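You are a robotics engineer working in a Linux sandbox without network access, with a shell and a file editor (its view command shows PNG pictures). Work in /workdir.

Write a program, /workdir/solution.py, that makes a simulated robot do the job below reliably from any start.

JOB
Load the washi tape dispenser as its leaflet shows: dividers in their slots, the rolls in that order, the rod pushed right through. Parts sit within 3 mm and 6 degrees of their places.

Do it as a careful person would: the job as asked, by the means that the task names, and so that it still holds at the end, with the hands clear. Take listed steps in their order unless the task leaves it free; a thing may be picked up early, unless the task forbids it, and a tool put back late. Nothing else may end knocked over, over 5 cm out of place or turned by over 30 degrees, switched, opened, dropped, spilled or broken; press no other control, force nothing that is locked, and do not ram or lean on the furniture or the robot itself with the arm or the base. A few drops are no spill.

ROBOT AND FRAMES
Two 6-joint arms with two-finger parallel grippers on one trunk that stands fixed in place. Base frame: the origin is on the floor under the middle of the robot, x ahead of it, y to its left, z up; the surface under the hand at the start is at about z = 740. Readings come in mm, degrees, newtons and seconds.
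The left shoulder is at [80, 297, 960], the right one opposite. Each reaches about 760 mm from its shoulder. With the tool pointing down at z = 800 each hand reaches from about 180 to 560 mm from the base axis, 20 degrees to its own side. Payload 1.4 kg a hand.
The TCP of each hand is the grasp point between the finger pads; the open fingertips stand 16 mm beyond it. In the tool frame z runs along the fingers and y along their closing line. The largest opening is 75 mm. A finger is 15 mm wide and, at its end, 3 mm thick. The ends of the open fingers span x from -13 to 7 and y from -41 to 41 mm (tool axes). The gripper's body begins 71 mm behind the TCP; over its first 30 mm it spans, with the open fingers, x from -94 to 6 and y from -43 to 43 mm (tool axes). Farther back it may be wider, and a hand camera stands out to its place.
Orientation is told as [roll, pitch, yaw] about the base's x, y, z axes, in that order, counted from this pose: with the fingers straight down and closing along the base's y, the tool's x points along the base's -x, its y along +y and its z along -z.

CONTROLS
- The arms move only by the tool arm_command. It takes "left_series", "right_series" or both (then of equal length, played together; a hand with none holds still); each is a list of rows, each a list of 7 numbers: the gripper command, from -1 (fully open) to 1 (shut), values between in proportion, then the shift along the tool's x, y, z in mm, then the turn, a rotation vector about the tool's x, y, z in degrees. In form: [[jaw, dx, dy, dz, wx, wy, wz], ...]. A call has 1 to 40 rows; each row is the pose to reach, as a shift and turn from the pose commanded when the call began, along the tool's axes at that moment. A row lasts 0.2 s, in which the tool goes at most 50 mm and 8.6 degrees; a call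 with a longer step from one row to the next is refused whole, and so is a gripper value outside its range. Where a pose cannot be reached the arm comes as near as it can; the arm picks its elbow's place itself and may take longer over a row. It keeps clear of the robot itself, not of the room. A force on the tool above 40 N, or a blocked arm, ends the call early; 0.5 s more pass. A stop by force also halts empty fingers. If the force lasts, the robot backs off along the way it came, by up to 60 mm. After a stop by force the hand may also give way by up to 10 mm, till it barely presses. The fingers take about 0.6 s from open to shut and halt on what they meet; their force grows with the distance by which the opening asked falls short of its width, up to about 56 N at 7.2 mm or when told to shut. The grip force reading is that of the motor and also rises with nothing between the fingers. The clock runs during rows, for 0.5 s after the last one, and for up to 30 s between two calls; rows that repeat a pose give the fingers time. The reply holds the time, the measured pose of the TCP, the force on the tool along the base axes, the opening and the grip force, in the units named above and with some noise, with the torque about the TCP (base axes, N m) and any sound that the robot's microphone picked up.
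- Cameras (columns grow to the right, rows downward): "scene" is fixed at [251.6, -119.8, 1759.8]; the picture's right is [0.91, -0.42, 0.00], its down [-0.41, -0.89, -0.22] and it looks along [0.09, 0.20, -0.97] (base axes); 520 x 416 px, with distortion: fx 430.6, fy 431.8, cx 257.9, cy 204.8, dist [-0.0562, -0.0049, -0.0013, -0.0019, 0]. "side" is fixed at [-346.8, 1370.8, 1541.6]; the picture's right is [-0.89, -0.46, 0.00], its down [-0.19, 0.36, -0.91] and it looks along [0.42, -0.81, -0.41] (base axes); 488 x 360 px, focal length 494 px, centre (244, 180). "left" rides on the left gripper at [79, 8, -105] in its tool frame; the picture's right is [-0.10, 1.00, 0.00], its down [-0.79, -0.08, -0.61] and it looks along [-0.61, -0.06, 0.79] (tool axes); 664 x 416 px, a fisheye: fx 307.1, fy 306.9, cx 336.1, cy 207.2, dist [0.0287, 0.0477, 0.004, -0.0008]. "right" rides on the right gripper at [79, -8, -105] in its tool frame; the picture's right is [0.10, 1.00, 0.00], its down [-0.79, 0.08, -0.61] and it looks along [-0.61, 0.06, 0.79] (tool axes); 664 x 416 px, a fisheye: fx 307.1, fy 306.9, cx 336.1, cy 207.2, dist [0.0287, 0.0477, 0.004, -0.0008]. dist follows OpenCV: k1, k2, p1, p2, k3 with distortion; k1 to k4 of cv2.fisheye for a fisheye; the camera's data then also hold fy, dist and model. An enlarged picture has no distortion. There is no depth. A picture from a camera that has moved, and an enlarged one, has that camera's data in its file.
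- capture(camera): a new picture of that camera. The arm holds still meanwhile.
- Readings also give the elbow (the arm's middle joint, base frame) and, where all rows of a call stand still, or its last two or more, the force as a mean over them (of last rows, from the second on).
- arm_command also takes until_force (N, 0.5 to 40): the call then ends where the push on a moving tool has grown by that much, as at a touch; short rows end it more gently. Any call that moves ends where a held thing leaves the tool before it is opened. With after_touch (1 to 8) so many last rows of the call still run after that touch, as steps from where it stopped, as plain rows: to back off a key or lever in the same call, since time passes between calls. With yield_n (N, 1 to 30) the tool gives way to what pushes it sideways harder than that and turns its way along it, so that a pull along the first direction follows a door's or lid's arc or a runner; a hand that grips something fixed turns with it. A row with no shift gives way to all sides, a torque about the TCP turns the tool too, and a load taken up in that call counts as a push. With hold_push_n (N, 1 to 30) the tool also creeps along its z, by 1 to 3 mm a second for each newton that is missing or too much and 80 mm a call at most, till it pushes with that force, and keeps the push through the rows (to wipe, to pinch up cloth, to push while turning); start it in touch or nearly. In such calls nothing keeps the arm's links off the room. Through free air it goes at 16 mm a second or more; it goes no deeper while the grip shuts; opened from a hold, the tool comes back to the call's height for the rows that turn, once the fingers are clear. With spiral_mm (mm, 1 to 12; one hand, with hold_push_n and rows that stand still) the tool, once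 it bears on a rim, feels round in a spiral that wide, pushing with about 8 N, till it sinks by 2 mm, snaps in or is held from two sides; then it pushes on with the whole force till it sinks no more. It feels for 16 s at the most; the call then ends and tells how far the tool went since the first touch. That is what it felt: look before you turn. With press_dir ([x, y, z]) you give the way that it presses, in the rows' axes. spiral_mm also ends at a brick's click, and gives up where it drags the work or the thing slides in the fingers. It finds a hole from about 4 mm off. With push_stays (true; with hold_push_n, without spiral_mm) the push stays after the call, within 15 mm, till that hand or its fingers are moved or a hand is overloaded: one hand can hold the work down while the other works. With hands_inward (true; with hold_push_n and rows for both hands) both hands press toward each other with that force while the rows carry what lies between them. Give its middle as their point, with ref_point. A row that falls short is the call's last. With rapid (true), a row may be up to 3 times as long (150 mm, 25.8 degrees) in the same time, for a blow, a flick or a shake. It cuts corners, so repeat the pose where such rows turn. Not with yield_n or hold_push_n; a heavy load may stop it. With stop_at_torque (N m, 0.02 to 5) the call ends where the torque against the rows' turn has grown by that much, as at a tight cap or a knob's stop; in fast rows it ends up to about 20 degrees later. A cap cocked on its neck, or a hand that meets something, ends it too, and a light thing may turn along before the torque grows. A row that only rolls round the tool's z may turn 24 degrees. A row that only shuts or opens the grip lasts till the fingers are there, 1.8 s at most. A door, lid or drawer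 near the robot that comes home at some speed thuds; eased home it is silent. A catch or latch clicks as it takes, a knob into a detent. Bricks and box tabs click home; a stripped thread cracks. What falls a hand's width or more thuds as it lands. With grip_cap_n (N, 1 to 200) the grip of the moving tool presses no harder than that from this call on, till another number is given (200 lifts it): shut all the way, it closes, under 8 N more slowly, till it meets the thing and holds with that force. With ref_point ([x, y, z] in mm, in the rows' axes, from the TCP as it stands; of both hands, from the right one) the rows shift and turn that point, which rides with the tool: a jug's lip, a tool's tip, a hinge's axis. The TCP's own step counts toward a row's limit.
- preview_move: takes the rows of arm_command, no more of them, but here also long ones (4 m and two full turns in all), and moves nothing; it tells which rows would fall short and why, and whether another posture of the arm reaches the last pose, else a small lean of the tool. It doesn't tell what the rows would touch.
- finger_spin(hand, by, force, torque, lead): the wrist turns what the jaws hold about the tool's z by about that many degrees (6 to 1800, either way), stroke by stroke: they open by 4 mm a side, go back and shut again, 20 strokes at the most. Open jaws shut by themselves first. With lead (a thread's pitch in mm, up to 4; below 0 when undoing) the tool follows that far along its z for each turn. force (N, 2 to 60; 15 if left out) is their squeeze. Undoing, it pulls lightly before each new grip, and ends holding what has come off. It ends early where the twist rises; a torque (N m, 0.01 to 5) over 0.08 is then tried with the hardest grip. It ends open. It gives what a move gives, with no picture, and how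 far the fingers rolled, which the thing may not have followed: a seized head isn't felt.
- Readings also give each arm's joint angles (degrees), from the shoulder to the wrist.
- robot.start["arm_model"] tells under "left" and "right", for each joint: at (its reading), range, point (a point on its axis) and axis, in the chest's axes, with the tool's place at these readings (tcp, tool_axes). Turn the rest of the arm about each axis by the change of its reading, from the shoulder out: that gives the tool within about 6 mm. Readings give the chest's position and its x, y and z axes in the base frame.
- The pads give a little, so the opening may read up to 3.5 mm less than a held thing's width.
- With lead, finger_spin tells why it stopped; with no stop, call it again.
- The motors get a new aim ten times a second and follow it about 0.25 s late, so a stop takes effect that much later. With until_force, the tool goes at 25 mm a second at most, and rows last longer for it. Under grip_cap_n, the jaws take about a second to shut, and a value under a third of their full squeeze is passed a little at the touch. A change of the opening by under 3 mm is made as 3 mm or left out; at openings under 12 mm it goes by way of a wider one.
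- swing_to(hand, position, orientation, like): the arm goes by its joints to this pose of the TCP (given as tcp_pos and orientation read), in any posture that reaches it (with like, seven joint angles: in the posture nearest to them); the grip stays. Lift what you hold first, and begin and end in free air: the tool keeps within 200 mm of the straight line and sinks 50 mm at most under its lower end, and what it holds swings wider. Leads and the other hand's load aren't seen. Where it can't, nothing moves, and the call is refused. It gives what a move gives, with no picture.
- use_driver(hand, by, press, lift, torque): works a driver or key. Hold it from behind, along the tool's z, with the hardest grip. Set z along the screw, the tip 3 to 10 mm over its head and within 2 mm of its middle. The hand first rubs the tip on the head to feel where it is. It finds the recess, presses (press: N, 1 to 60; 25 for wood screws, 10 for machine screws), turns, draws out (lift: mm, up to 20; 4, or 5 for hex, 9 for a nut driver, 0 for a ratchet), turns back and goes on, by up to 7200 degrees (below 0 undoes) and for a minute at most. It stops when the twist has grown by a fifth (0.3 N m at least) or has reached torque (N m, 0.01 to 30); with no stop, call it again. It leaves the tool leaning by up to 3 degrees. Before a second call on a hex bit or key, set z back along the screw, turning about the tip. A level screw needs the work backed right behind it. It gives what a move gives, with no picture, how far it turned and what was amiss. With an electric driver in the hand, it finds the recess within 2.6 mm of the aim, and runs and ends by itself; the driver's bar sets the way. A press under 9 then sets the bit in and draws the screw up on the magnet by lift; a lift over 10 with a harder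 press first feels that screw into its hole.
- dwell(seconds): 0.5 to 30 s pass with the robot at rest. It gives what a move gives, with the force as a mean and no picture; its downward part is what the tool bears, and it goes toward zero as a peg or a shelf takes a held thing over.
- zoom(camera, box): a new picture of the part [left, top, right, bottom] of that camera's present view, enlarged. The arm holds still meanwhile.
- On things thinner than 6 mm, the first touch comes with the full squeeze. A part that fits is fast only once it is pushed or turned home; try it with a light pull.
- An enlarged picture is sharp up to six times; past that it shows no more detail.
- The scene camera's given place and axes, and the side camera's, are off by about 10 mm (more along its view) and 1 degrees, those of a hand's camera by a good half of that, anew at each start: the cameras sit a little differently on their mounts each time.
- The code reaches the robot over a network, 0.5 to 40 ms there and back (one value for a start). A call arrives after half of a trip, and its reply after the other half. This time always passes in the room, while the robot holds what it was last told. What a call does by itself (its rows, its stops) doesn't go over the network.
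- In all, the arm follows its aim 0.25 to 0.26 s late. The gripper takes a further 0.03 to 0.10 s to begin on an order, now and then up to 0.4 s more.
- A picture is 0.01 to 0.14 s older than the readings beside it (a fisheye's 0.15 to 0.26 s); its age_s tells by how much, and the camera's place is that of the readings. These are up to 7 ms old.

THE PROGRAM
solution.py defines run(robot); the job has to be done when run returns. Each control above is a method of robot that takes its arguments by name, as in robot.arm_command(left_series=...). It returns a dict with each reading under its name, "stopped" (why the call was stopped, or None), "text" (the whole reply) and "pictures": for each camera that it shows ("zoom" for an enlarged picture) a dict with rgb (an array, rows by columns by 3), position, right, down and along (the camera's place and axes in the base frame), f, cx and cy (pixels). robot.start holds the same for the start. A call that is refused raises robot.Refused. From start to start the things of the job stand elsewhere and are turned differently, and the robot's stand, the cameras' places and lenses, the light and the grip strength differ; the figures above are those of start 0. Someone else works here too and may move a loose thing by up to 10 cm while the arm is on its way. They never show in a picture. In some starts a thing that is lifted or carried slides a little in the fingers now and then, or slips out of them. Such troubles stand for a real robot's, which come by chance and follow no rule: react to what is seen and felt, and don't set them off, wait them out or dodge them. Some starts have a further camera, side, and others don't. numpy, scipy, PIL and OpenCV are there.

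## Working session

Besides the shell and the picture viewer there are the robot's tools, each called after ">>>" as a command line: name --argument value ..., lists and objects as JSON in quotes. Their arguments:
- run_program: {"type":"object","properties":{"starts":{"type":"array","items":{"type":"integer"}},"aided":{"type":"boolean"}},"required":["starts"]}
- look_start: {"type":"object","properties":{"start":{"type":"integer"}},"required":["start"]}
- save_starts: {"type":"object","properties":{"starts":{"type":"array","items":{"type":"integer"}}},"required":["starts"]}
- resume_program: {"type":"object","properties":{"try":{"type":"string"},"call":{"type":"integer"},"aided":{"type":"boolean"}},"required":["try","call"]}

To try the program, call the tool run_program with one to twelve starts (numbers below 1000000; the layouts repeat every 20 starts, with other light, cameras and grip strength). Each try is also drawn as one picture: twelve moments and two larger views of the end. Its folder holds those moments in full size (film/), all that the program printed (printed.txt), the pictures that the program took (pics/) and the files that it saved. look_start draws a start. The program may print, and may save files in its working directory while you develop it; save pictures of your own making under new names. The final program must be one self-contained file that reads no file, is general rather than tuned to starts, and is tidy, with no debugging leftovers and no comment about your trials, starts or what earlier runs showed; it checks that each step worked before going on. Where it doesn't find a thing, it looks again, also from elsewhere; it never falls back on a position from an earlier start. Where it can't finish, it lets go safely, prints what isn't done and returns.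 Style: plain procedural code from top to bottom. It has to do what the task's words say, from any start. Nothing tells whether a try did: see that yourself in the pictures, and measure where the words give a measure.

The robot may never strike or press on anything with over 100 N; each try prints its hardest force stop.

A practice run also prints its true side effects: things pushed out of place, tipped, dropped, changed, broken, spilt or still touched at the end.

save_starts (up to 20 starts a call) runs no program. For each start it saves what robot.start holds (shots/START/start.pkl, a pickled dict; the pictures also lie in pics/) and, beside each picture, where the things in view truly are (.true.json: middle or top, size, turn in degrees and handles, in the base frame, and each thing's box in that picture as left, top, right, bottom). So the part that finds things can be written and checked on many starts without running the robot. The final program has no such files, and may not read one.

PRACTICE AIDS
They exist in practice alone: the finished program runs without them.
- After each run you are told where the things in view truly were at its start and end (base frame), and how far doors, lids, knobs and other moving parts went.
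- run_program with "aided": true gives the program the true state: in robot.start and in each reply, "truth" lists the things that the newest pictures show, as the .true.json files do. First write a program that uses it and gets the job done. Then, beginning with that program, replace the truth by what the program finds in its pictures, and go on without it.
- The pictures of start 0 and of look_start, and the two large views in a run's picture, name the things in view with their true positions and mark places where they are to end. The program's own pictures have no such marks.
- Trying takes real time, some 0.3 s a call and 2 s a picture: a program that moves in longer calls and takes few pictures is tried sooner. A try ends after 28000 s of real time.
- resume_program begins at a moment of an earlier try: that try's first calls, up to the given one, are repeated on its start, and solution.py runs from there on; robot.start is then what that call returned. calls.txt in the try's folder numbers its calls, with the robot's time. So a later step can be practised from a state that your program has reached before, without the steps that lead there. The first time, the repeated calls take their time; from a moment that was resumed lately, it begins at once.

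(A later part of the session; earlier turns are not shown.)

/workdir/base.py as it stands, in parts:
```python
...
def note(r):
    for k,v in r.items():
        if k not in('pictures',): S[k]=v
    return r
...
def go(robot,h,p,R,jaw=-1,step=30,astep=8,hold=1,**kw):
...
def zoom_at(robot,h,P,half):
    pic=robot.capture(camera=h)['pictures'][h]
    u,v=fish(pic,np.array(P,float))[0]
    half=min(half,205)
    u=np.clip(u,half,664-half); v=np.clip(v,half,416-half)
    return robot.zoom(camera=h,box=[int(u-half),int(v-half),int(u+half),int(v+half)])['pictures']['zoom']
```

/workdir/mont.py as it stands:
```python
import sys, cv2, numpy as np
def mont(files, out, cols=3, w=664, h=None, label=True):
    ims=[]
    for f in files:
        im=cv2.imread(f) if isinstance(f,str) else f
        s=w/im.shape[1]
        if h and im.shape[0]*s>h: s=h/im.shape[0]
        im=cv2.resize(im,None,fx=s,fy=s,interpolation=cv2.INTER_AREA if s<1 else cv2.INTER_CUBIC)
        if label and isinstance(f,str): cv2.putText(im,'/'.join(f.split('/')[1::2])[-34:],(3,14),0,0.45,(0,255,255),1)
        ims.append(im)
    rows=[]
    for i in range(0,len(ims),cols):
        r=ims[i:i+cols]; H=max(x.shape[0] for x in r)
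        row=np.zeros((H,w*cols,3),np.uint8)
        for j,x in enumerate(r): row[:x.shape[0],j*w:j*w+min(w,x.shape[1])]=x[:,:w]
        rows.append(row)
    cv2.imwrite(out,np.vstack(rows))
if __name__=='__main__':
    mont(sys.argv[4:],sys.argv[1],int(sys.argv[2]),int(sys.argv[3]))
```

View /workdir/v/a.png

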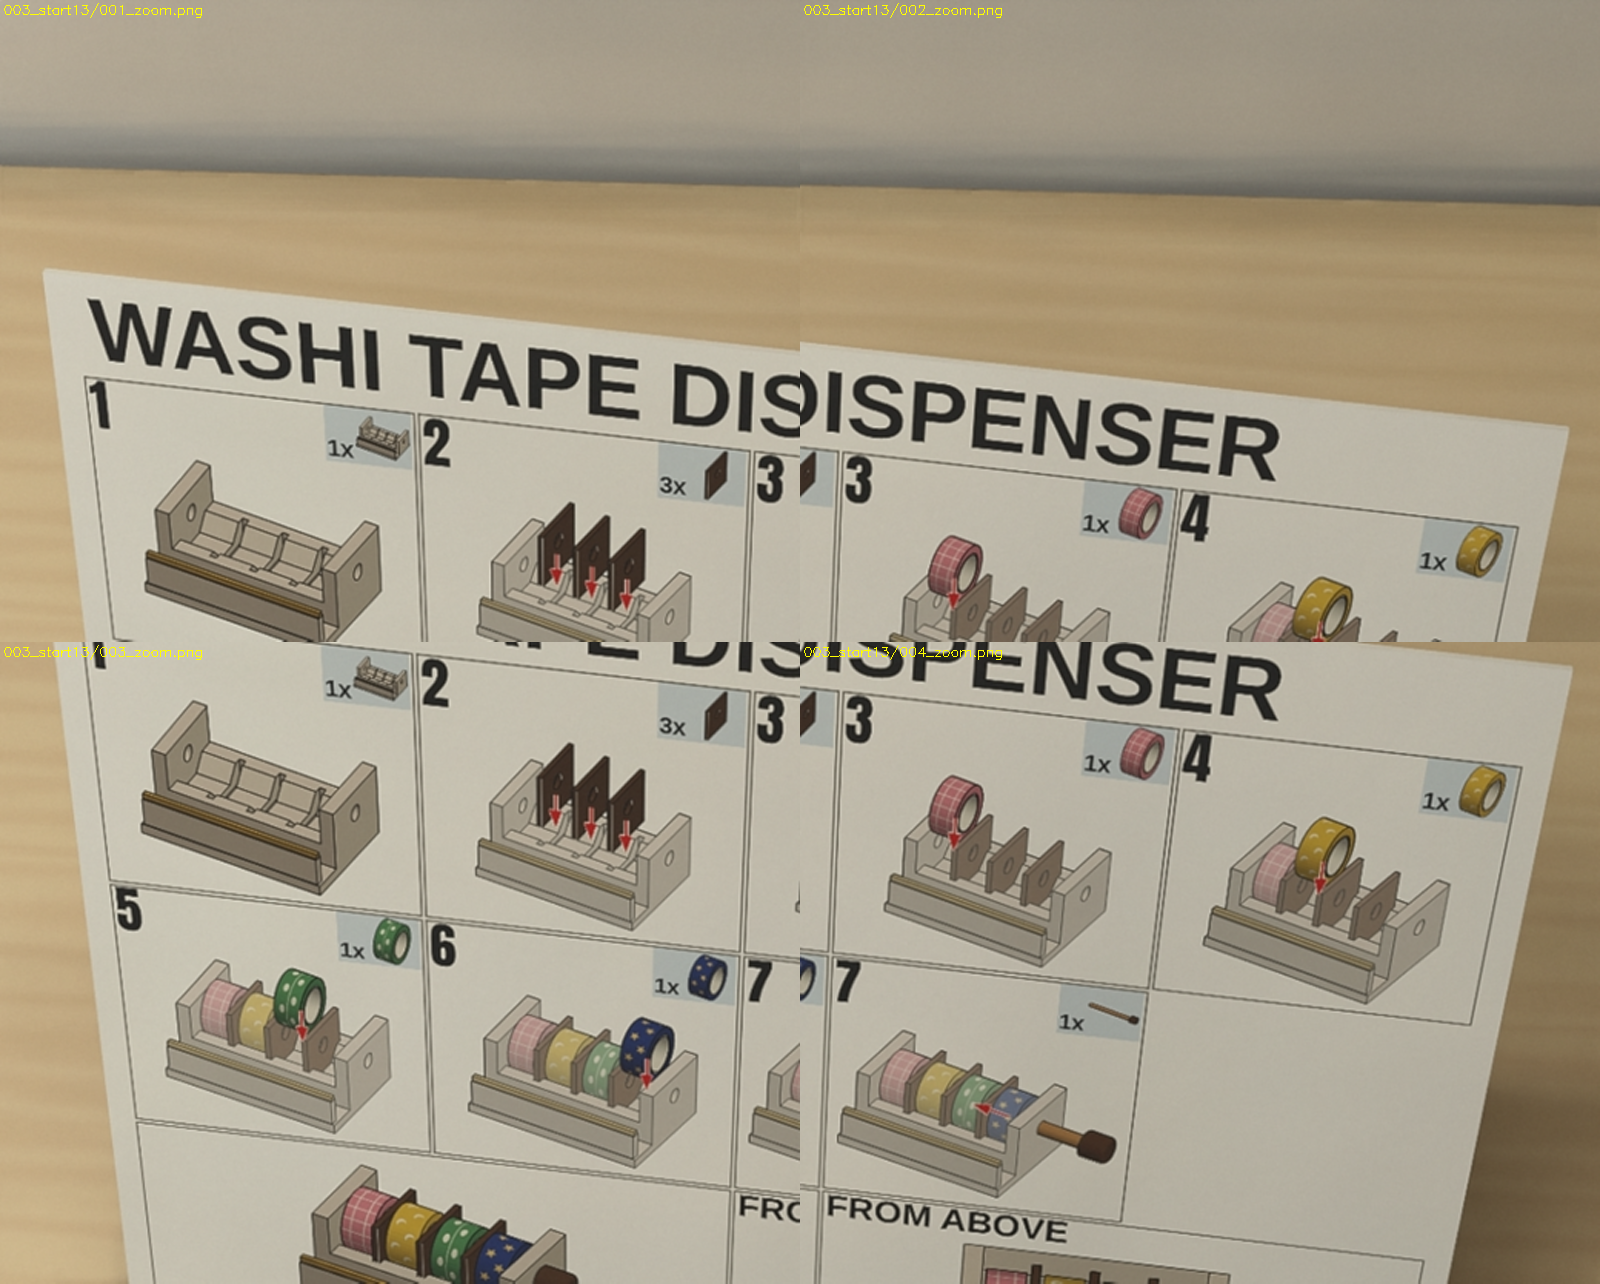

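View /workdir/v/b.png

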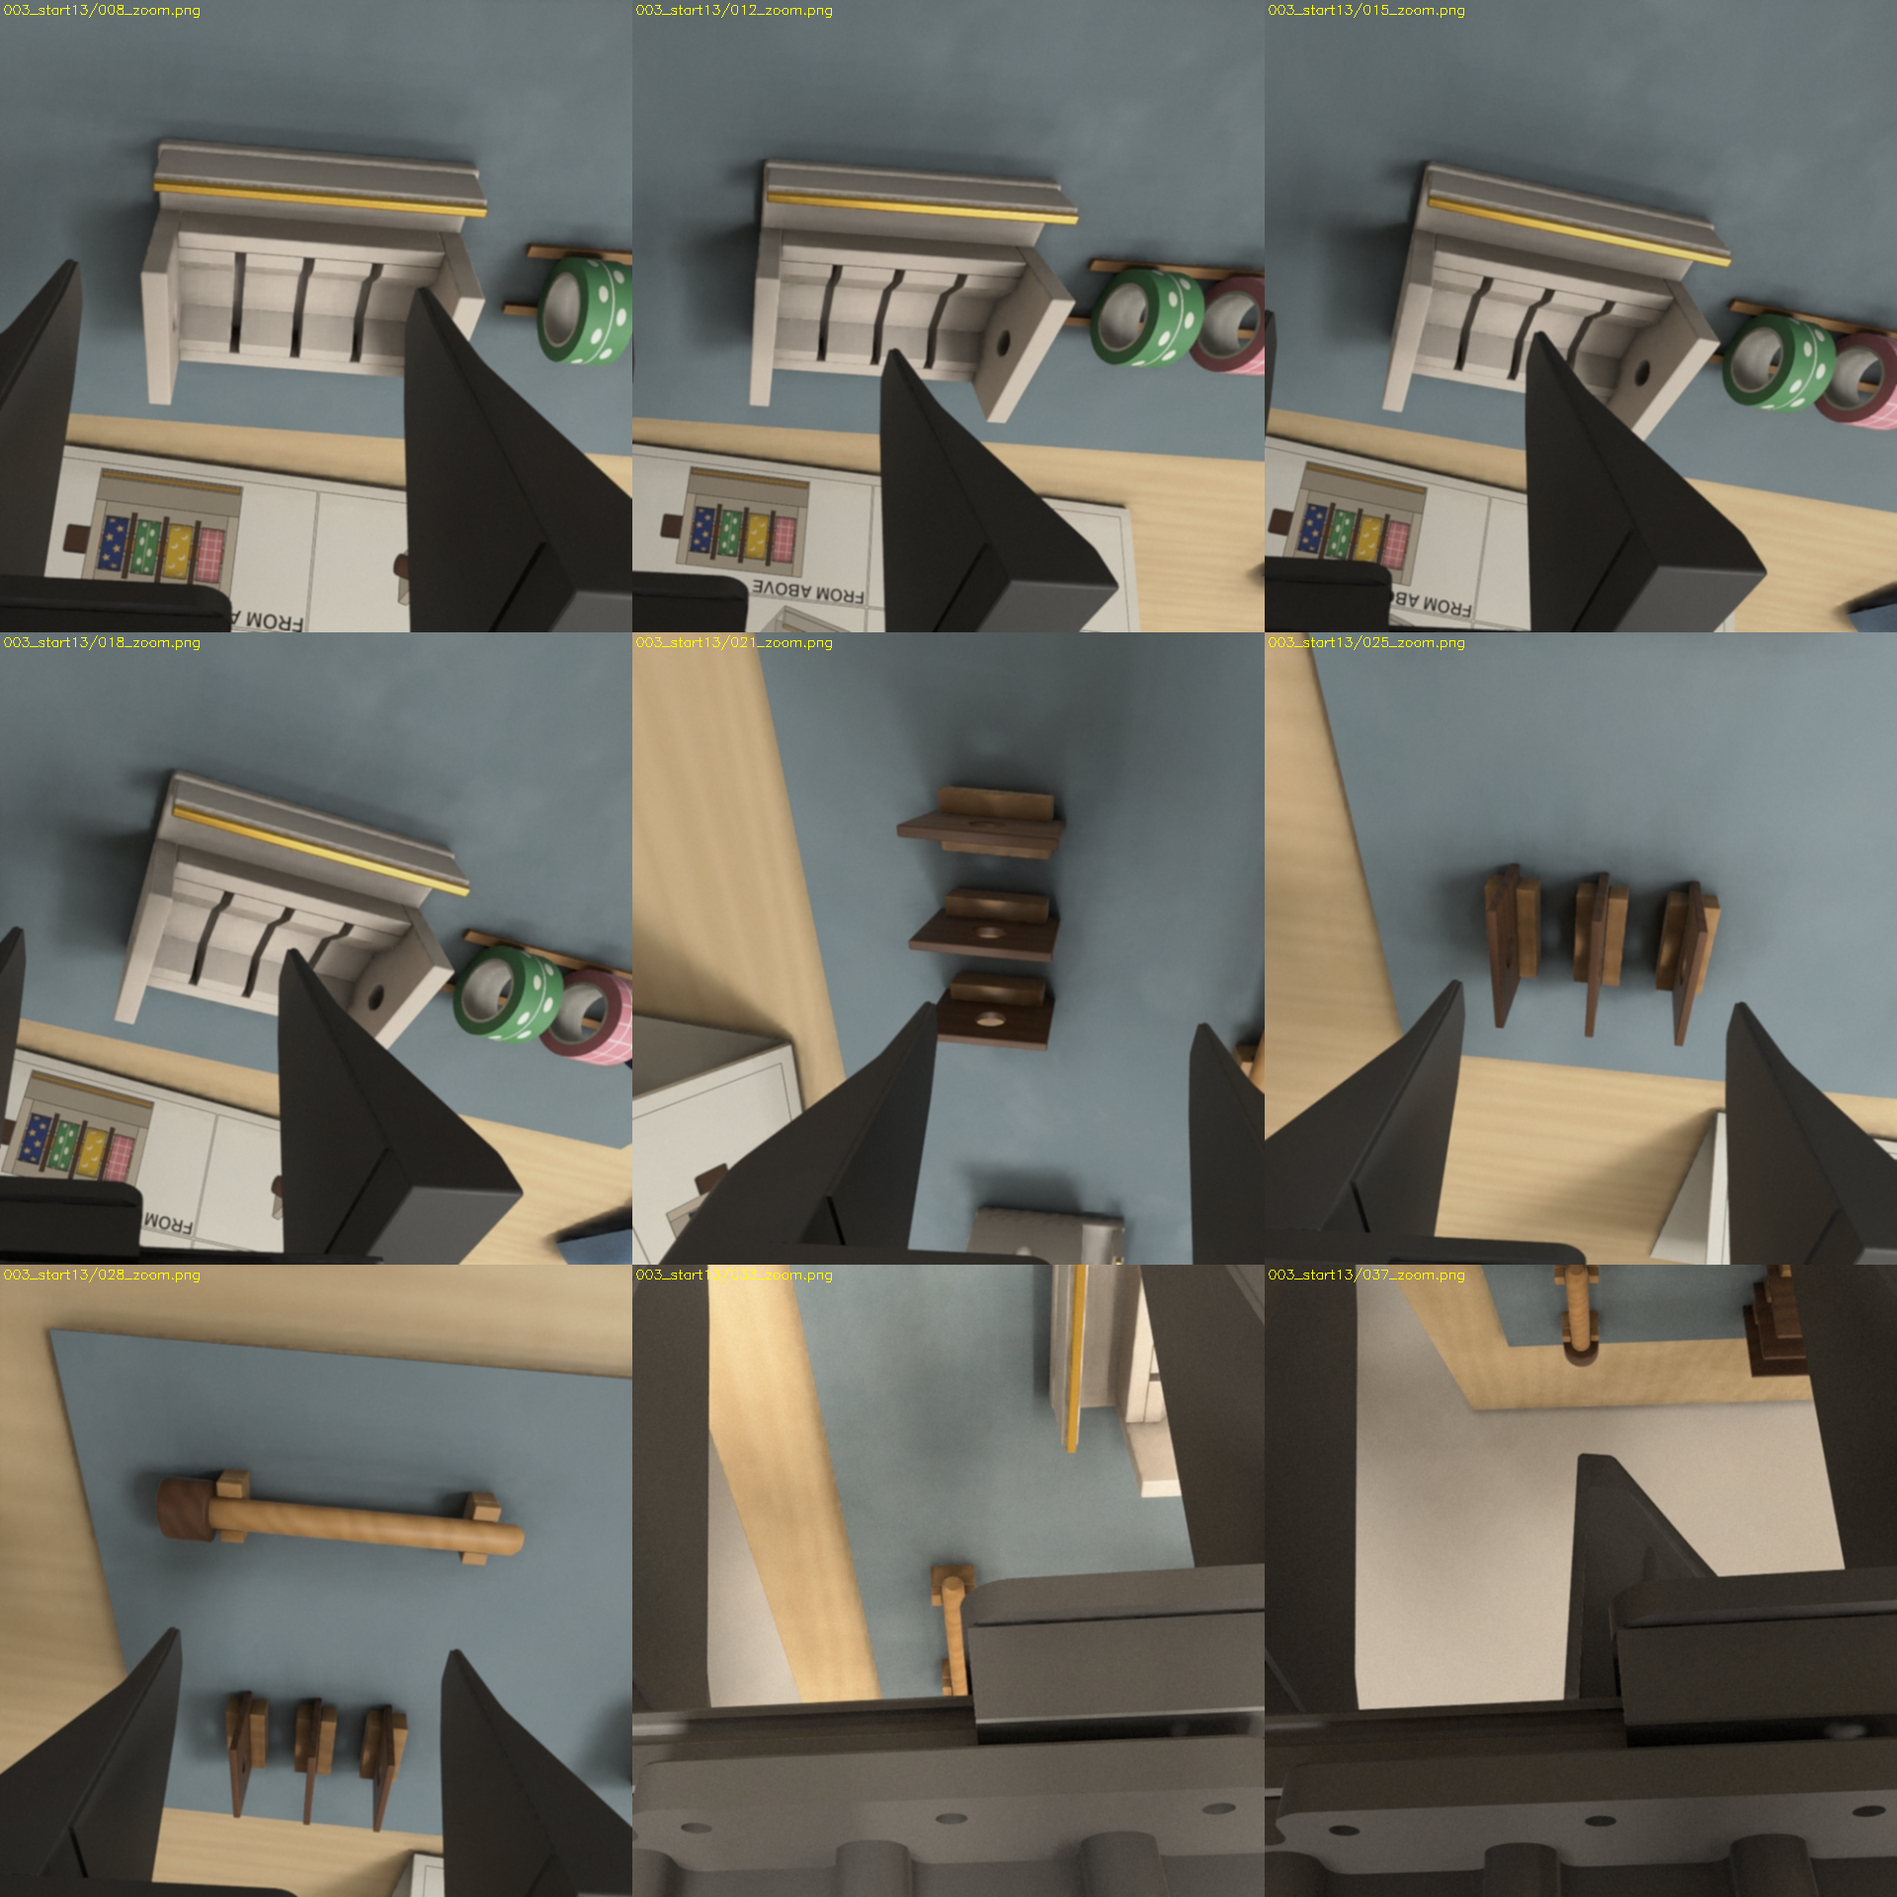

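```bash
cd /workdir; cat > kin.py <<'EOF'
import numpy as np, pickle
from scipy.spatial.transform import Rotation as Rot
R0=np.diag([-1.,1,-1])
M=pickle.load(open('/workdir/shots/0/start.pkl','rb'))['arm_model']
J=[0,1,3,4,5,6]
def rv(w): return Rot.from_rotvec(w).as_matrix()
def fk(h,q):
    m=M[h]; R=np.eye(3); t=np.zeros(3); ax=[];pt=[]
    for j,a in zip(J,q):
        A=np.array(m['axis'][j]);P=np.array(m['point'][j])+[0,0,960]
        ax.append(R@A);pt.append(R@P+t)
        Q=rv(A*np.radians(a-m['at'][j])); t=t+R@(P-Q@P); R=R@Q
    return R@(np.array(m['tcp'])+[0,0,960])+t, R@np.array(m['tool_axes']).T, np.array(ax), np.array(pt)
def ik(h,p,R,q=None):
    m=M[h]; lo,hi=np.array(m['range'])[J].T
    q=np.array([20,35,80,60,90,0.]) if q is None else np.array(q,float)
    for i in range(60):
        p1,R1,ax,pt=fk(h,q)
        e=np.r_[p-p1,200*Rot.from_matrix(R@R1.T).as_rotvec()]
        if np.linalg.norm(e)<0.05: break
        Jm=np.vstack([np.cross(ax,p1-pt).T,200*ax.T])
        d=np.degrees(Jm.T@np.linalg.solve(Jm@Jm.T+25*np.eye(6),e)); d*=min(1,20/abs(d).max())
        q=q+d
    return q,np.linalg.norm(e),min((q-lo).min(),(hi-q).min())
def T(yaw,lean_x=0,lean_y=0):
    "yaw first, then lean the fingers toward +x / +y"
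    return rv(np.radians([lean_y,0,0]))@rv(np.radians([0,-lean_x,0]))@rv(np.radians([0,0,yaw]))@R0
if __name__=='__main__':
    np.set_printoptions(precision=0,suppress=True)
    for D in [(350,66),(350,-84),(350,116),(450,66),(500,16),(450,-34)]:
        print('D',D)
        for name,h,off,Rs in [('div slot','right',(14,28,810),[(0,0,0),(0,15,0),(0,25,0)]),('div high','right',(14,28,870),[(0,0,0),(0,15,0),(0,25,0)]),('div pick','right',(34,-300,790),[(0,0,0),(0,25,0)]),
            ('roll high','left',(14,-42,870),[(0,0,0),(0,25,0),(-90,0,0),(-90,20,0),(90,0,0)]),('rod in','right',(14,-78,780),[(90,0,0),(90,0,30),(90,0,45)]),('rod pick','right',(-101,-320,766),[(90,0,0),(90,0,30),(90,0,45)])]:
            s=''
            for r in Rs:
                q,e,mg=ik(h,np.array([D[0]+off[0],D[1]+off[1],off[2]],float),T(*r))
                s+=f'  {r}: {q} m{mg:.0f}' + (' FAIL' if e>1 else '')
            print('  ',name,s)
EOF
python3 kin.py
```

```text
D (350, 66)
   div slot   (0, 0, 0): [49. 74. 25. 81. 90. 49.] m7  (0, 15, 0): [ 52.  56.  60.  55. 102.  51.] m33  (0, 25, 0): [ 55.  50.  73.  43. 110.  53.] m45
   div high   (0, 0, 0): [49. 72. 17. 91. 90. 49.] m-3 FAIL  (0, 15, 0): [ 52.  54.  50.  67. 102.  51.] m21  (0, 25, 0): [ 55.  46.  65.  54. 110.  53.] m34
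   div pick   (0, 0, 0): [ 10.  34. 105.  40.  90.  10.] m48  (0, 25, 0): [ 13.  17. 134.   5.  95.  12.] m41
   roll high   (0, 0, 0): [38. 42. 72. 66. 90. 38.] m22  (0, 25, 0): [ 45.  25. 100.  37. 107.  42.] m51  (-90, 0, 0): [ 46.  41.  74.  65.  90. -44.] m23  (-90, 20, 0): [ 52.  30.  94.  43. 106. -39.] m45  (90, 0, 0): [ 37.  28.  95.  57.  90. 127.] m-9
   rod in   (90, 0, 0): [ 48.  50.  79.  51.  90. -42.] m37  (90, 0, 30): [ 39.  35. 109.  17.  67. -47.] m65  (90, 0, 45): [ 34.  33. 120.  -1.  54. -47.] m52
   rod pick   (90, 0, 0): [ 25.  12. 150.  19.  90. -65.] m25  (90, 0, 30): [  0.   8. 154.  17.  60. -90.] m21  (90, 0, 45): [ -12.   17.  151.   25.   46. -107.] m11
D (350, -84)
   div slot   (0, 0, 0): [35. 42. 87. 51. 90. 35.] m37  (0, 15, 0): [ 39.  32. 103.  33.  99.  38.] m55  (0, 25, 0): [ 42.  26. 113.  21. 106.  39.] m62
   div high   (0, 0, 0): [35. 37. 80. 63. 90. 35.] m25  (0, 15, 0): [39. 26. 97. 45. 99. 38.] m43  (0, 25, 0): [ 42.  20. 107.  34. 106.  39.] m54
   div pick   (0, 0, 0): [-13.  35. 104.  41.  90. -13.] m47  (0, 25, 0): [-16.  18. 132.   5.  83. -15.] m43
   roll high   (0, 0, 0): [51. 80.  1. 98. 90. 51.] m-10 FAIL  (0, 25, 0): [ 57.  55.  49.  62. 111.  55.] m26  (-90, 0, 0): [ 57.  75.  12.  91.  90. -33.] m-3 FAIL  (-90, 20, 0): [ 62.  75.  12.  83. 108. -29.] m5 FAIL  (90, 0, 0): [ 51.  55.  49.  76.  90. 141.] m-23
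   rod in   (90, 0, 0): [ 31.  32. 112.  36.  90. -59.] m52  (90, 0, 30): [ 17.  25. 125.  21.  61. -71.] m47  (90, 0, 45): [ 10.  26. 128.  16.  46. -77.] m41
   rod pick   (90, 0, 0): [ -18.   10.  152.   18.   90. -108.] m10  (90, 0, 30): [ -38.   22.  136.   42.   67. -132.] m-14  (90, 0, 45): [ -45.   33.  125.   57.   60. -145.] m-27
D (350, 116)
   div slot   (0, 0, 0): [52. 78. 18. 83. 90. 52.] m5 FAIL  (0, 15, 0): [ 56.  77.  19.  75. 102.  55.] m13  (0, 25, 0): [ 58.  62.  49.  55. 111.  56.] m33
   div high   (0, 0, 0): [52. 74. 13. 89. 90. 52.] m-1 FAIL  (0, 15, 0): [ 56.  65.  29.  76. 102.  55.] m12 FAIL  (0, 25, 0): [ 58.  62.  35.  69. 111.  56.] m19
   div pick   (0, 0, 0): [ 17.  37. 101.  42.  90.  17.] m46  (0, 25, 0): [ 22.  20. 130.   7.  99.  20.] m45
   roll high   (0, 0, 0): [33. 35. 84. 61. 90. 33.] m27  (0, 25, 0): [ 40.  18. 110.  32. 106.  37.] m56  (-90, 0, 0): [ 42.  33.  87.  60.  90. -48.] m28  (-90, 20, 0): [ 48.  22. 107.  37. 105. -44.] m51  (90, 0, 0): [ 31.  22. 103.  54.  90. 121.] m-3
   rod in   (90, 0, 0): [ 51.  59.  62.  59.  90. -39.] m29  (90, 0, 30): [ 44.  40.  99.  19.  69. -42.] m67  (90, 0, 45): [ 40.  37. 113.  -2.  57. -41.] m55
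   rod pick   (90, 0, 0): [ 37.  16. 143.  21.  90. -53.] m32  (90, 0, 30): [ 15.   8. 155.   9.  61. -73.] m20  (90, 0, 45): [  3.  13. 156.   8.  45. -86.] m19
D (450, 66)
   div slot   (0, 0, 0): [41. 86.  4. 89. 90. 41.] m-1 FAIL  (0, 15, 0): [ 44.  80.  13.  75. 100.  43.] m11 FAIL  (0, 25, 0): [ 47.  70.  34.  58. 108.  44.] m30
   div high   (0, 0, 0): [41. 82.  0. 96. 90. 42.] m-8 FAIL  (0, 15, 0): [ 44.  76.   9.  83. 100.  43.] m5 FAIL  (0, 25, 0): [ 47.  71.  18.  73. 108.  44.] m15 FAIL
   div pick   (0, 0, 0): [ 8. 54. 69. 57. 90.  8.] m31  (0, 25, 0): [ 10.  34. 107.  14.  94.   9.] m68
   roll high   (0, 0, 0): [32. 80. -0. 99. 90. 32.] m-11 FAIL  (0, 25, 0): [ 36.  41.  75.  44. 105.  34.] m44  (-90, 0, 0): [ 38.  72.  16.  92.  90. -52.] m-4 FAIL  (-90, 20, 0): [ 43.  45.  70.  50. 103. -49.] m38  (90, 0, 0): [ 30.  48.  62.  70.  90. 120.] m-2
   rod in   (90, 0, 0): [ 39.  72.  36.  72.  90. -51.] m16  (90, 0, 30): [ 31.  51.  79.  34.  65. -55.] m54  (90, 0, 45): [ 27.  47.  91.  18.  51. -55.] m49
   rod pick   (90, 0, 0): [ 17.  26. 126.  27.  90. -73.] m45  (90, 0, 30): [  0.  24. 130.  26.  60. -90.] m28  (90, 0, 45): [  -8.   30.  127.   31.   46. -101.] m17
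D (500, 16)
   div slot   (0, 0, 0): [35. 88.  0. 90. 90. 35.] m-2 FAIL  (0, 15, 0): [37. 84.  6. 78. 99. 36.] m4 FAIL  (0, 25, 0): [ 39.  70.  34.  56. 105.  36.] m32
   div high   (0, 0, 0): [35. 82.  0. 96. 90. 35.] m-8 FAIL  (0, 15, 0): [37. 80.  2. 86. 99. 36.] m-0 FAIL  (0, 25, 0): [ 39.  80.   1.  79. 105.  36.] m-1 FAIL
   div pick   (0, 0, 0): [ 2. 69. 40. 71. 90.  2.] m17  (0, 25, 0): [ 2. 42. 93. 20. 91.  2.] m68
   roll high   (0, 0, 0): [33. 82.  0. 96. 90. 33.] m-8 FAIL  (0, 25, 0): [ 38.  65.  30.  64. 105.  35.] m24  (-90, 0, 0): [ 39.  82.   0.  97.  90. -51.] m-9 FAIL  (-90, 20, 0): [ 43.  81.  -0.  83. 103. -49.] m-2 FAIL  (90, 0, 0): [ 32.  78.   4.  97.  90. 122.] m-9 FAIL
   rod in   (90, 0, 0): [ 32.  85.  11.  84.  90. -58.] m4 FAIL  (90, 0, 30): [ 23.  57.  67.  43.  63. -64.] m45  (90, 0, 45): [ 18.  54.  78.  31.  48. -65.] m46
   rod pick   (90, 0, 0): [  7.  32. 116.  32.  90. -83.] m35  (90, 0, 30): [ -8.  34. 114.  37.  60. -99.] m19  (90, 0, 45): [ -15.   40.  108.   46.   47. -111.] m7
D (450, -34)
   div slot   (0, 0, 0): [33. 85.  4. 91. 90. 33.] m-3 FAIL  (0, 15, 0): [36. 55. 61. 51. 99. 35.] m37  (0, 25, 0): [ 38.  47.  77.  35. 105.  35.] m53
   div high   (0, 0, 0): [33. 80.  0. 99. 90. 33.] m-11 FAIL  (0, 15, 0): [36. 53. 51. 63. 99. 35.] m25  (0, 25, 0): [ 38.  43.  70.  46. 105.  35.] m42
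   div pick   (0, 0, 0): [-4. 54. 70. 56. 90. -4.] m32  (0, 25, 0): [ -5.  33. 108.  14.  88.  -4.] m67
   roll high   (0, 0, 0): [40. 82. -0. 97. 90. 40.] m-9 FAIL  (0, 25, 0): [ 45.  64.  32.  66. 107.  42.] m22  (-90, 0, 0): [ 46.  82.   0.  97.  90. -44.] m-9 FAIL  (-90, 20, 0): [ 50.  78.   7.  82. 105. -41.] m5 FAIL  (90, 0, 0): [ 39.  66.  28.  85.  90. 129.] m-11 FAIL
   rod in   (90, 0, 0): [ 30.  54.  73.  54.  90. -60.] m34  (90, 0, 30): [ 19.  43.  93.  33.  62. -68.] m50  (90, 0, 45): [ 14.  43.  99.  25.  47. -70.] m45
   rod pick   (90, 0, 0): [ -2.  24. 130.  26.  90. -92.] m26  (90, 0, 30): [ -19.   29.  122.   39.   62. -112.] m6  (90, 0, 45): [ -26.   38.  114.   52.   51. -125.] m-7
```

```bash
cd /workdir; cat >> base.py <<'EOF'
def rv(w): return Rot.from_rotvec(w,degrees=True).as_matrix()
def T(yaw,lean_x=0,lean_y=0): return rv([lean_y,0,0])@rv([0,-lean_x,0])@rv([0,0,yaw])@R0
EOF
cat base.py > solution.py; cat >> solution.py <<'EOF'
def view(robot,h,P,R,dist,half,up=0):
    # put the camera so that P is seen 14 degrees above the optical axis
    c=np.array([79,8 if h=='left' else -8,-105.]); a=np.array([-0.38,-0.04 if h=='left' else 0.04,0.92])
    tcp=np.array(P,float)-R@(c+a*dist)
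    go(robot,h,tcp,R)
    zoom_at(robot,h,P,half)
def run(robot):
    note(robot.start)
    D=np.array([350,-84,776.])
    go(robot,'left',[300,250,950],T(0))
    for R,d,hf in [(T(0),200,125),(T(0,25),200,125),(T(0,40),210,120),(T(40,0,0),200,125),(T(90),200,125),(T(90,0,30),210,115),(T(90,0,50),220,110),(T(130,0,10),200,125)]:
        view(robot,'right',D,R,d,hf)
    V=np.array([384,-344,772.])
    for R,d,hf in [(T(90),190,110),(T(45,10,20),190,110),(T(0),190,110),(T(0,35),190,110),(T(-45,15,-20),190,110),(T(-90,0,-35),200,100)]:
        view(robot,'right',V,R,d,hf)
    K=np.array([249,-341,766.])
    for R,d,hf in [(T(-90,0,-20),230,110),(T(-45,0,-10),210,120),(T(0),190,135),(T(0,20),200,135)]:
        view(robot,'right',K,R,d,hf)
    go(robot,'right',[300,-300,950],T(0))
    for R,d,hf in [(T(0,10),200,125),(T(-45,10,-15),200,125),(T(-90,0,-10),200,125),(T(-90,0,-40),230,110)]:
        view(robot,'left',D,R,d,hf)
    L=np.array([354,118,771.])
    for R,d,hf in [(T(-90,0,-30),260,100),(T(-45,15,-15),230,140),(T(0),220,150),(T(0,35),220,150)]:
        view(robot,'left',L,R,d,hf)
    go(robot,'right',[380,-130,850],T(0))
    view(robot,'left',[400,-130,890],T(-90,0,-65),260,100)
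    go(robot,'right',[380,-130,850],T(90),jaw=0)
    zoom_at(robot,'left',[380,-130,890],100)
    go(robot,'right',[380,-130,850],T(0),jaw=1,hold=5)
    zoom_at(robot,'left',[380,-130,890],60)
    zoom_at(robot,'right',[380,-130,850],100)
EOF
```

```text
(no output)
```

>>> run_program --starts '[3]' --aided true

```text
start 3: the program ran to its end; ended at 64 s after 92 calls; force stops 0; side effects: none; picture: runs/004_start3/film.png
truly, at the start (base frame, mm): wooden divider middle [384.0, -304.0, 772.0], turned -90.0 degrees; wooden divider middle [384.0, -344.0, 772.0], turned -90.0 degrees; wooden divider middle [384.0, -384.0, 772.0], turned -90.0 degrees; pink washi roll middle [354.0, 92.0, 771.0], turned 0.0 degrees; yellow washi roll middle [354.0, 196.0, 771.0], turned 0.0 degrees; green washi roll middle [354.0, 40.0, 771.0], turned 0.0 degrees; blue washi roll middle [354.0, 144.0, 771.0], turned 0.0 degrees; knobbed rod middle [249.0, -341.0, 766.0], turned 1.0 degrees; tape dispenser middle [350.0, -84.0, 776.0], turned -90.0 degrees; tape project board middle [334.0, -104.0, 753.0], turned -90.0 degrees; dispenser leaflet middle [662.0, -58.0, 873.0], turned -99.0 degrees
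truly, at the end (base frame, mm): wooden divider middle [384.0, -304.0, 772.0], turned -90.0 degrees; wooden divider middle [384.0, -344.0, 772.0], turned -90.0 degrees; wooden divider middle [384.0, -384.0, 772.0], turned -90.0 degrees; pink washi roll middle [354.0, 92.0, 771.0], turned 0.0 degrees; yellow washi roll middle [354.0, 196.0, 771.0], turned 0.0 degrees; green washi roll middle [354.0, 40.0, 771.0], turned 0.0 degrees; blue washi roll middle [354.0, 144.0, 771.0], turned 0.0 degrees; knobbed rod middle [249.0, -341.0, 766.0], turned 1.0 degrees; tape dispenser middle [350.0, -84.0, 776.0], turned -90.0 degrees; tape project board middle [334.0, -104.0, 753.0], turned -90.0 degrees; dispenser leaflet middle [662.0, -58.0, 873.0], turned -99.0 degrees
[ 0.1  0.2 -0.1] F [1.5, -0.7, 0.4] w 75.1 None [10.3, 23.0, 0.0, 111.9, 52.4, 124.2, 102.6]
right go [ 247.8 -296.6  863.3] err [ 1.1 -0.9  1.2] [-0.2 -0.1 -0.2] F [-0.1, 0.2, -0.9] w 75.1 None [5.5, -12.2, 0.0, 141.4, 52.8, 110.1, 96.0]
right go [ 248.2 -325.4  852.8] err [-1.   1.1 -0.2] [ 0.1  0.1 -0.1] F [-0.4, 0.2, 1.6] w 75.1 None [-6.9, -4.0, 0.0, 138.2, 44.7, 99.9, 38.1]
right go [ 255.8 -340.6  835.8] err [-1.3 -0.5  0.5] [-0.   0.1  0.1] F [-1.4, -0.4, -1.3] w 75.1 None [-9.7, 3.7, 0.0, 135.6, 40.7, 90.0, -9.9]
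right go [ 224.8 -341.   841.3] err [ 9.4  0.3 -1.4] [-0.2  5.  -0.2] F [4.0, 0.7, -0.3] w 75.1 None [-13.0, -17.1, 0.0, 151.5, 30.9, 86.9, -12.5]
right go [ 300 -300  950] err [ -64.1  -39.5 -106.6] [ -0.1 -14.5  -0. ] F [3.4, 0.2, 0.1] w 75.1 None [-12.5, -16.6, 0.0, 150.3, 32.2, 86.9, -12.2]
left go [339.2 -84.  854.3] err [-0.1 -0.5  1. ] [-0.5  0.1  0. ] F [2.1, -3.7, 1.7] w 75.1 None [52.5, 50.5, 0.0, 59.6, 63.5, 97.6, 52.1]
left go [338.4 -65.8 852.1] err [ 1.2 -0.5 -0.7] [ 0.4  0.  -0. ] F [3.2, -5.0, -1.0] w 75.1 None [51.5, 39.4, 0.0, 80.6, 42.4, 88.9, 8.0]
left go [350.  -73.2 854.3] err [0.3 0.  1.3] [ 0.  -0.1  0. ] F [2.8, -2.2, 0.8] w 75.1 None [53.2, 50.2, 0.0, 60.1, 61.6, 84.1, -36.4]
left go [351.2  -9.  852.3] err [-0.1  0.7 -1.8] [0.2 0.  0.4] F [-1.1, 0.7, 0.2] w 75.1 None [39.1, 23.1, 0.0, 111.9, 17.1, 60.4, -43.0]
left go [356.4 202.2 877.3] err [ 0.5 -0.4 -0.9] [-0.5  0.3 -0.3] F [0.1, 0.2, -1.3] w 75.1 None [9.9, 10.0, 0.0, 118.2, 46.5, 59.9, -78.9]
left go [321.5 150.9 867.4] err [-0.8 -0.3 -0.5] [ 0.3 -0.1 -0.1] F [-0.9, 1.1, 1.0] w 75.1 None [28.9, 2.8, 0.0, 128.4, 28.4, 84.8, -13.4]
left go [349.4 118.8 868.4] err [0.  0.5 1.3] [-0.1 -0.2 -0.2] F [-4.6, 1.1, -0.3] w 75.1 None [28.5, 27.3, 0.0, 96.1, 56.5, 90.0, 28.3]
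left go [294.4 118.8 848.1] err [-0.6  0.   0.1] [-0.   0.5  0.1] F [1.8, -1.9, -0.6] w 75.1 None [45.8, -1.0, 0.0, 140.4, 15.0, 114.0, 40.4]
right go [ 380 -130  850] err [-144.2 -209.6   -6.6] [ -0.1 -14.5  -0. ] F [1.9, 0.3, -0.8] w 75.1 None [-12.5, -16.6, 0.0, 150.3, 32.2, 87.0, -12.2]
left go [402.4  -0.  928.8] err [ 1.5 -1.5 -0.3] [-0.  -0.5  0.2] F [-2.1, 0.4, -0.5] w 75.1 None [26.3, 19.3, 0.0, 112.1, 4.7, 35.9, -40.7]
right go [ 380 -130  850] err [ 0.3 -0.7 -0.9] [ 0.2  0.3 -0.1] F [-3.1, -2.5, -0.2] w 38.1 None [33.5, 30.3, 0.0, 96.4, 53.4, 89.7, -56.4]
right go [ 380 -130  850] err [0.1 1.8 0.5] [-0.3  0.1  0.4] F [0.7, 0.6, -0.3] w 0.0 None [25.4, 33.8, 0.0, 90.4, 55.9, 90.2, 25.0]
```

```bash
cd /workdir; Z=($(ls runs/004_start3/pics/*_zoom.png)); echo ${#Z[@]}; python3 mont.py v/a.png 5 400 ${Z[@]:0:30}; head -16 runs/004_start3/printed.txt | cut -c1-170
```

```text
30
left go [300 250 950] err [0.3 0.1 1.1] [ 0.2 -0.1  0. ] F [2.8, -0.1, 0.5] w 75.1 None [10.1, 4.0, 0.0, 107.1, 68.9, 90.3, 10.1]
right go [353. -84. 855.] err [1.2 0.  0.9] [0.4 0.2 0.2] F [1.4, 0.7, 0.8] w 75.1 None [32.4, 32.9, 0.0, 90.6, 56.4, 89.5, 32.1]
right go [319.3 -84.  848.9] err [-0.5 -0.5 -3.1] [-0.3  0.1 -0.2] F [1.6, 2.0, -1.4] w 75.1 None [43.4, 12.4, 0.0, 123.0, 26.2, 107.0, 40.8]
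right go [292.7 -84.4 843.1] err [-0.2  0.4  0.4] [-0.3 -0.   0.1] F [1.9, 1.7, -1.2] w 75.1 None [53.7, 4.2, 0.0, 138.3, 11.1, 121.3, 46.0]
right go [352.3 -82.1 855. ] err [ 0.  -0.5  2. ] [ 0.1 -0.4 -0.1] F [-3.6, -1.9, -0.1] w 75.1 None [37.1, 34.0, 0.0, 88.5, 57.2, 90.2, -2.8]
right go [350. -81. 855.] err [-1.5 -0.7 -1.4] [-0.3  0.4 -0.4] F [-1.2, -0.4, -0.9] w 75.1 None [42.2, 31.3, 0.0, 93.8, 55.4, 89.9, -47.4]
right go [ 350.4 -128.8  852. ] err [ 0.6 -0.1 -0.4] [ 0.1 -0.3  0.3] F [3.7, 0.7, -0.6] w 75.1 None [23.4, 13.6, 0.0, 120.4, 33.1, 62.6, -63.9]
right go [ 350.8 -161.6  835.1] err [0.2 1.  0.6] [ 0.1 -0.1 -0.2] F [-1.8, 0.6, 0.7] w 75.1 None [7.9, 15.4, 0.0, 129.3, 25.7, 40.6, -77.6]
right go [348.1 -95.5 854.2] err [0.6 0.8 0.6] [ 0.4  0.1 -0.1] F [-3.0, -3.0, -0.1] w 75.1 None [38.7, 17.7, 0.0, 112.7, 43.2, 81.9, -90.8]
right go [ 383.6 -337.2  841.8] err [0.9 0.1 1.5] [-0.2 -0.   0.2] F [-3.8, -0.3, -0.2] w 75.1 None [1.4, 19.0, 0.0, 114.8, 46.3, 90.2, -88.8]
right go [ 376.3 -363.   839.1] err [-0.4 -1.2 -0.5] [-0.4  0.1  0.3] F [2.3, -1.0, 0.4] w 75.1 None [-16.0, 19.3, 0.0, 114.7, 41.5, 68.6, -58.7]
right go [ 390.8 -343.6  841.8] err [1.7 0.2 1.2] [ 0.6 -0.4  0. ] F [-2.8, 0.3, -0.1] w 75.1 None [-6.9, 29.2, 0.0, 99.6, 50.8, 89.3, -6.9]
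right go [ 349.5 -343.6  833.1] err [-0.5 -0.1  0. ] [-0.2  0.6 -0.2] F [2.2, 0.1, -0.7] w 75.1 None [-10.5, -3.2, 0.0, 148.5, 0.7, 84.4, -8.6]
right go [ 370.9 -324.7  838.1] err [-0.3  0.1 -0.1] [-0.  -0.4  0.3] F [-2.5, -1.2, 0.3] w 75.1 None [0.8, 10.2, 0.0, 127.7, 25.9, 109.4, 40.1]
right go [ 384.  -301.1  838.4] err [-0.1  0.7 -1.1] [ 0.1  0.2 -0.1] F [1.5, -0.7, 0.4] w 75.1 None [10.3, 23.0, 0.0, 111.9, 52.4, 124.2, 102.6]
right go [ 247.8 -296.6  863.3] err [ 1.1 -0.9  1.2] [-0.2 -0.1 -0.2] F [-0.1, 0.2, -0.9] w 75.1 None [5.5, -12.2, 0.0, 141.4, 52.8, 110.1, 96.0]
```

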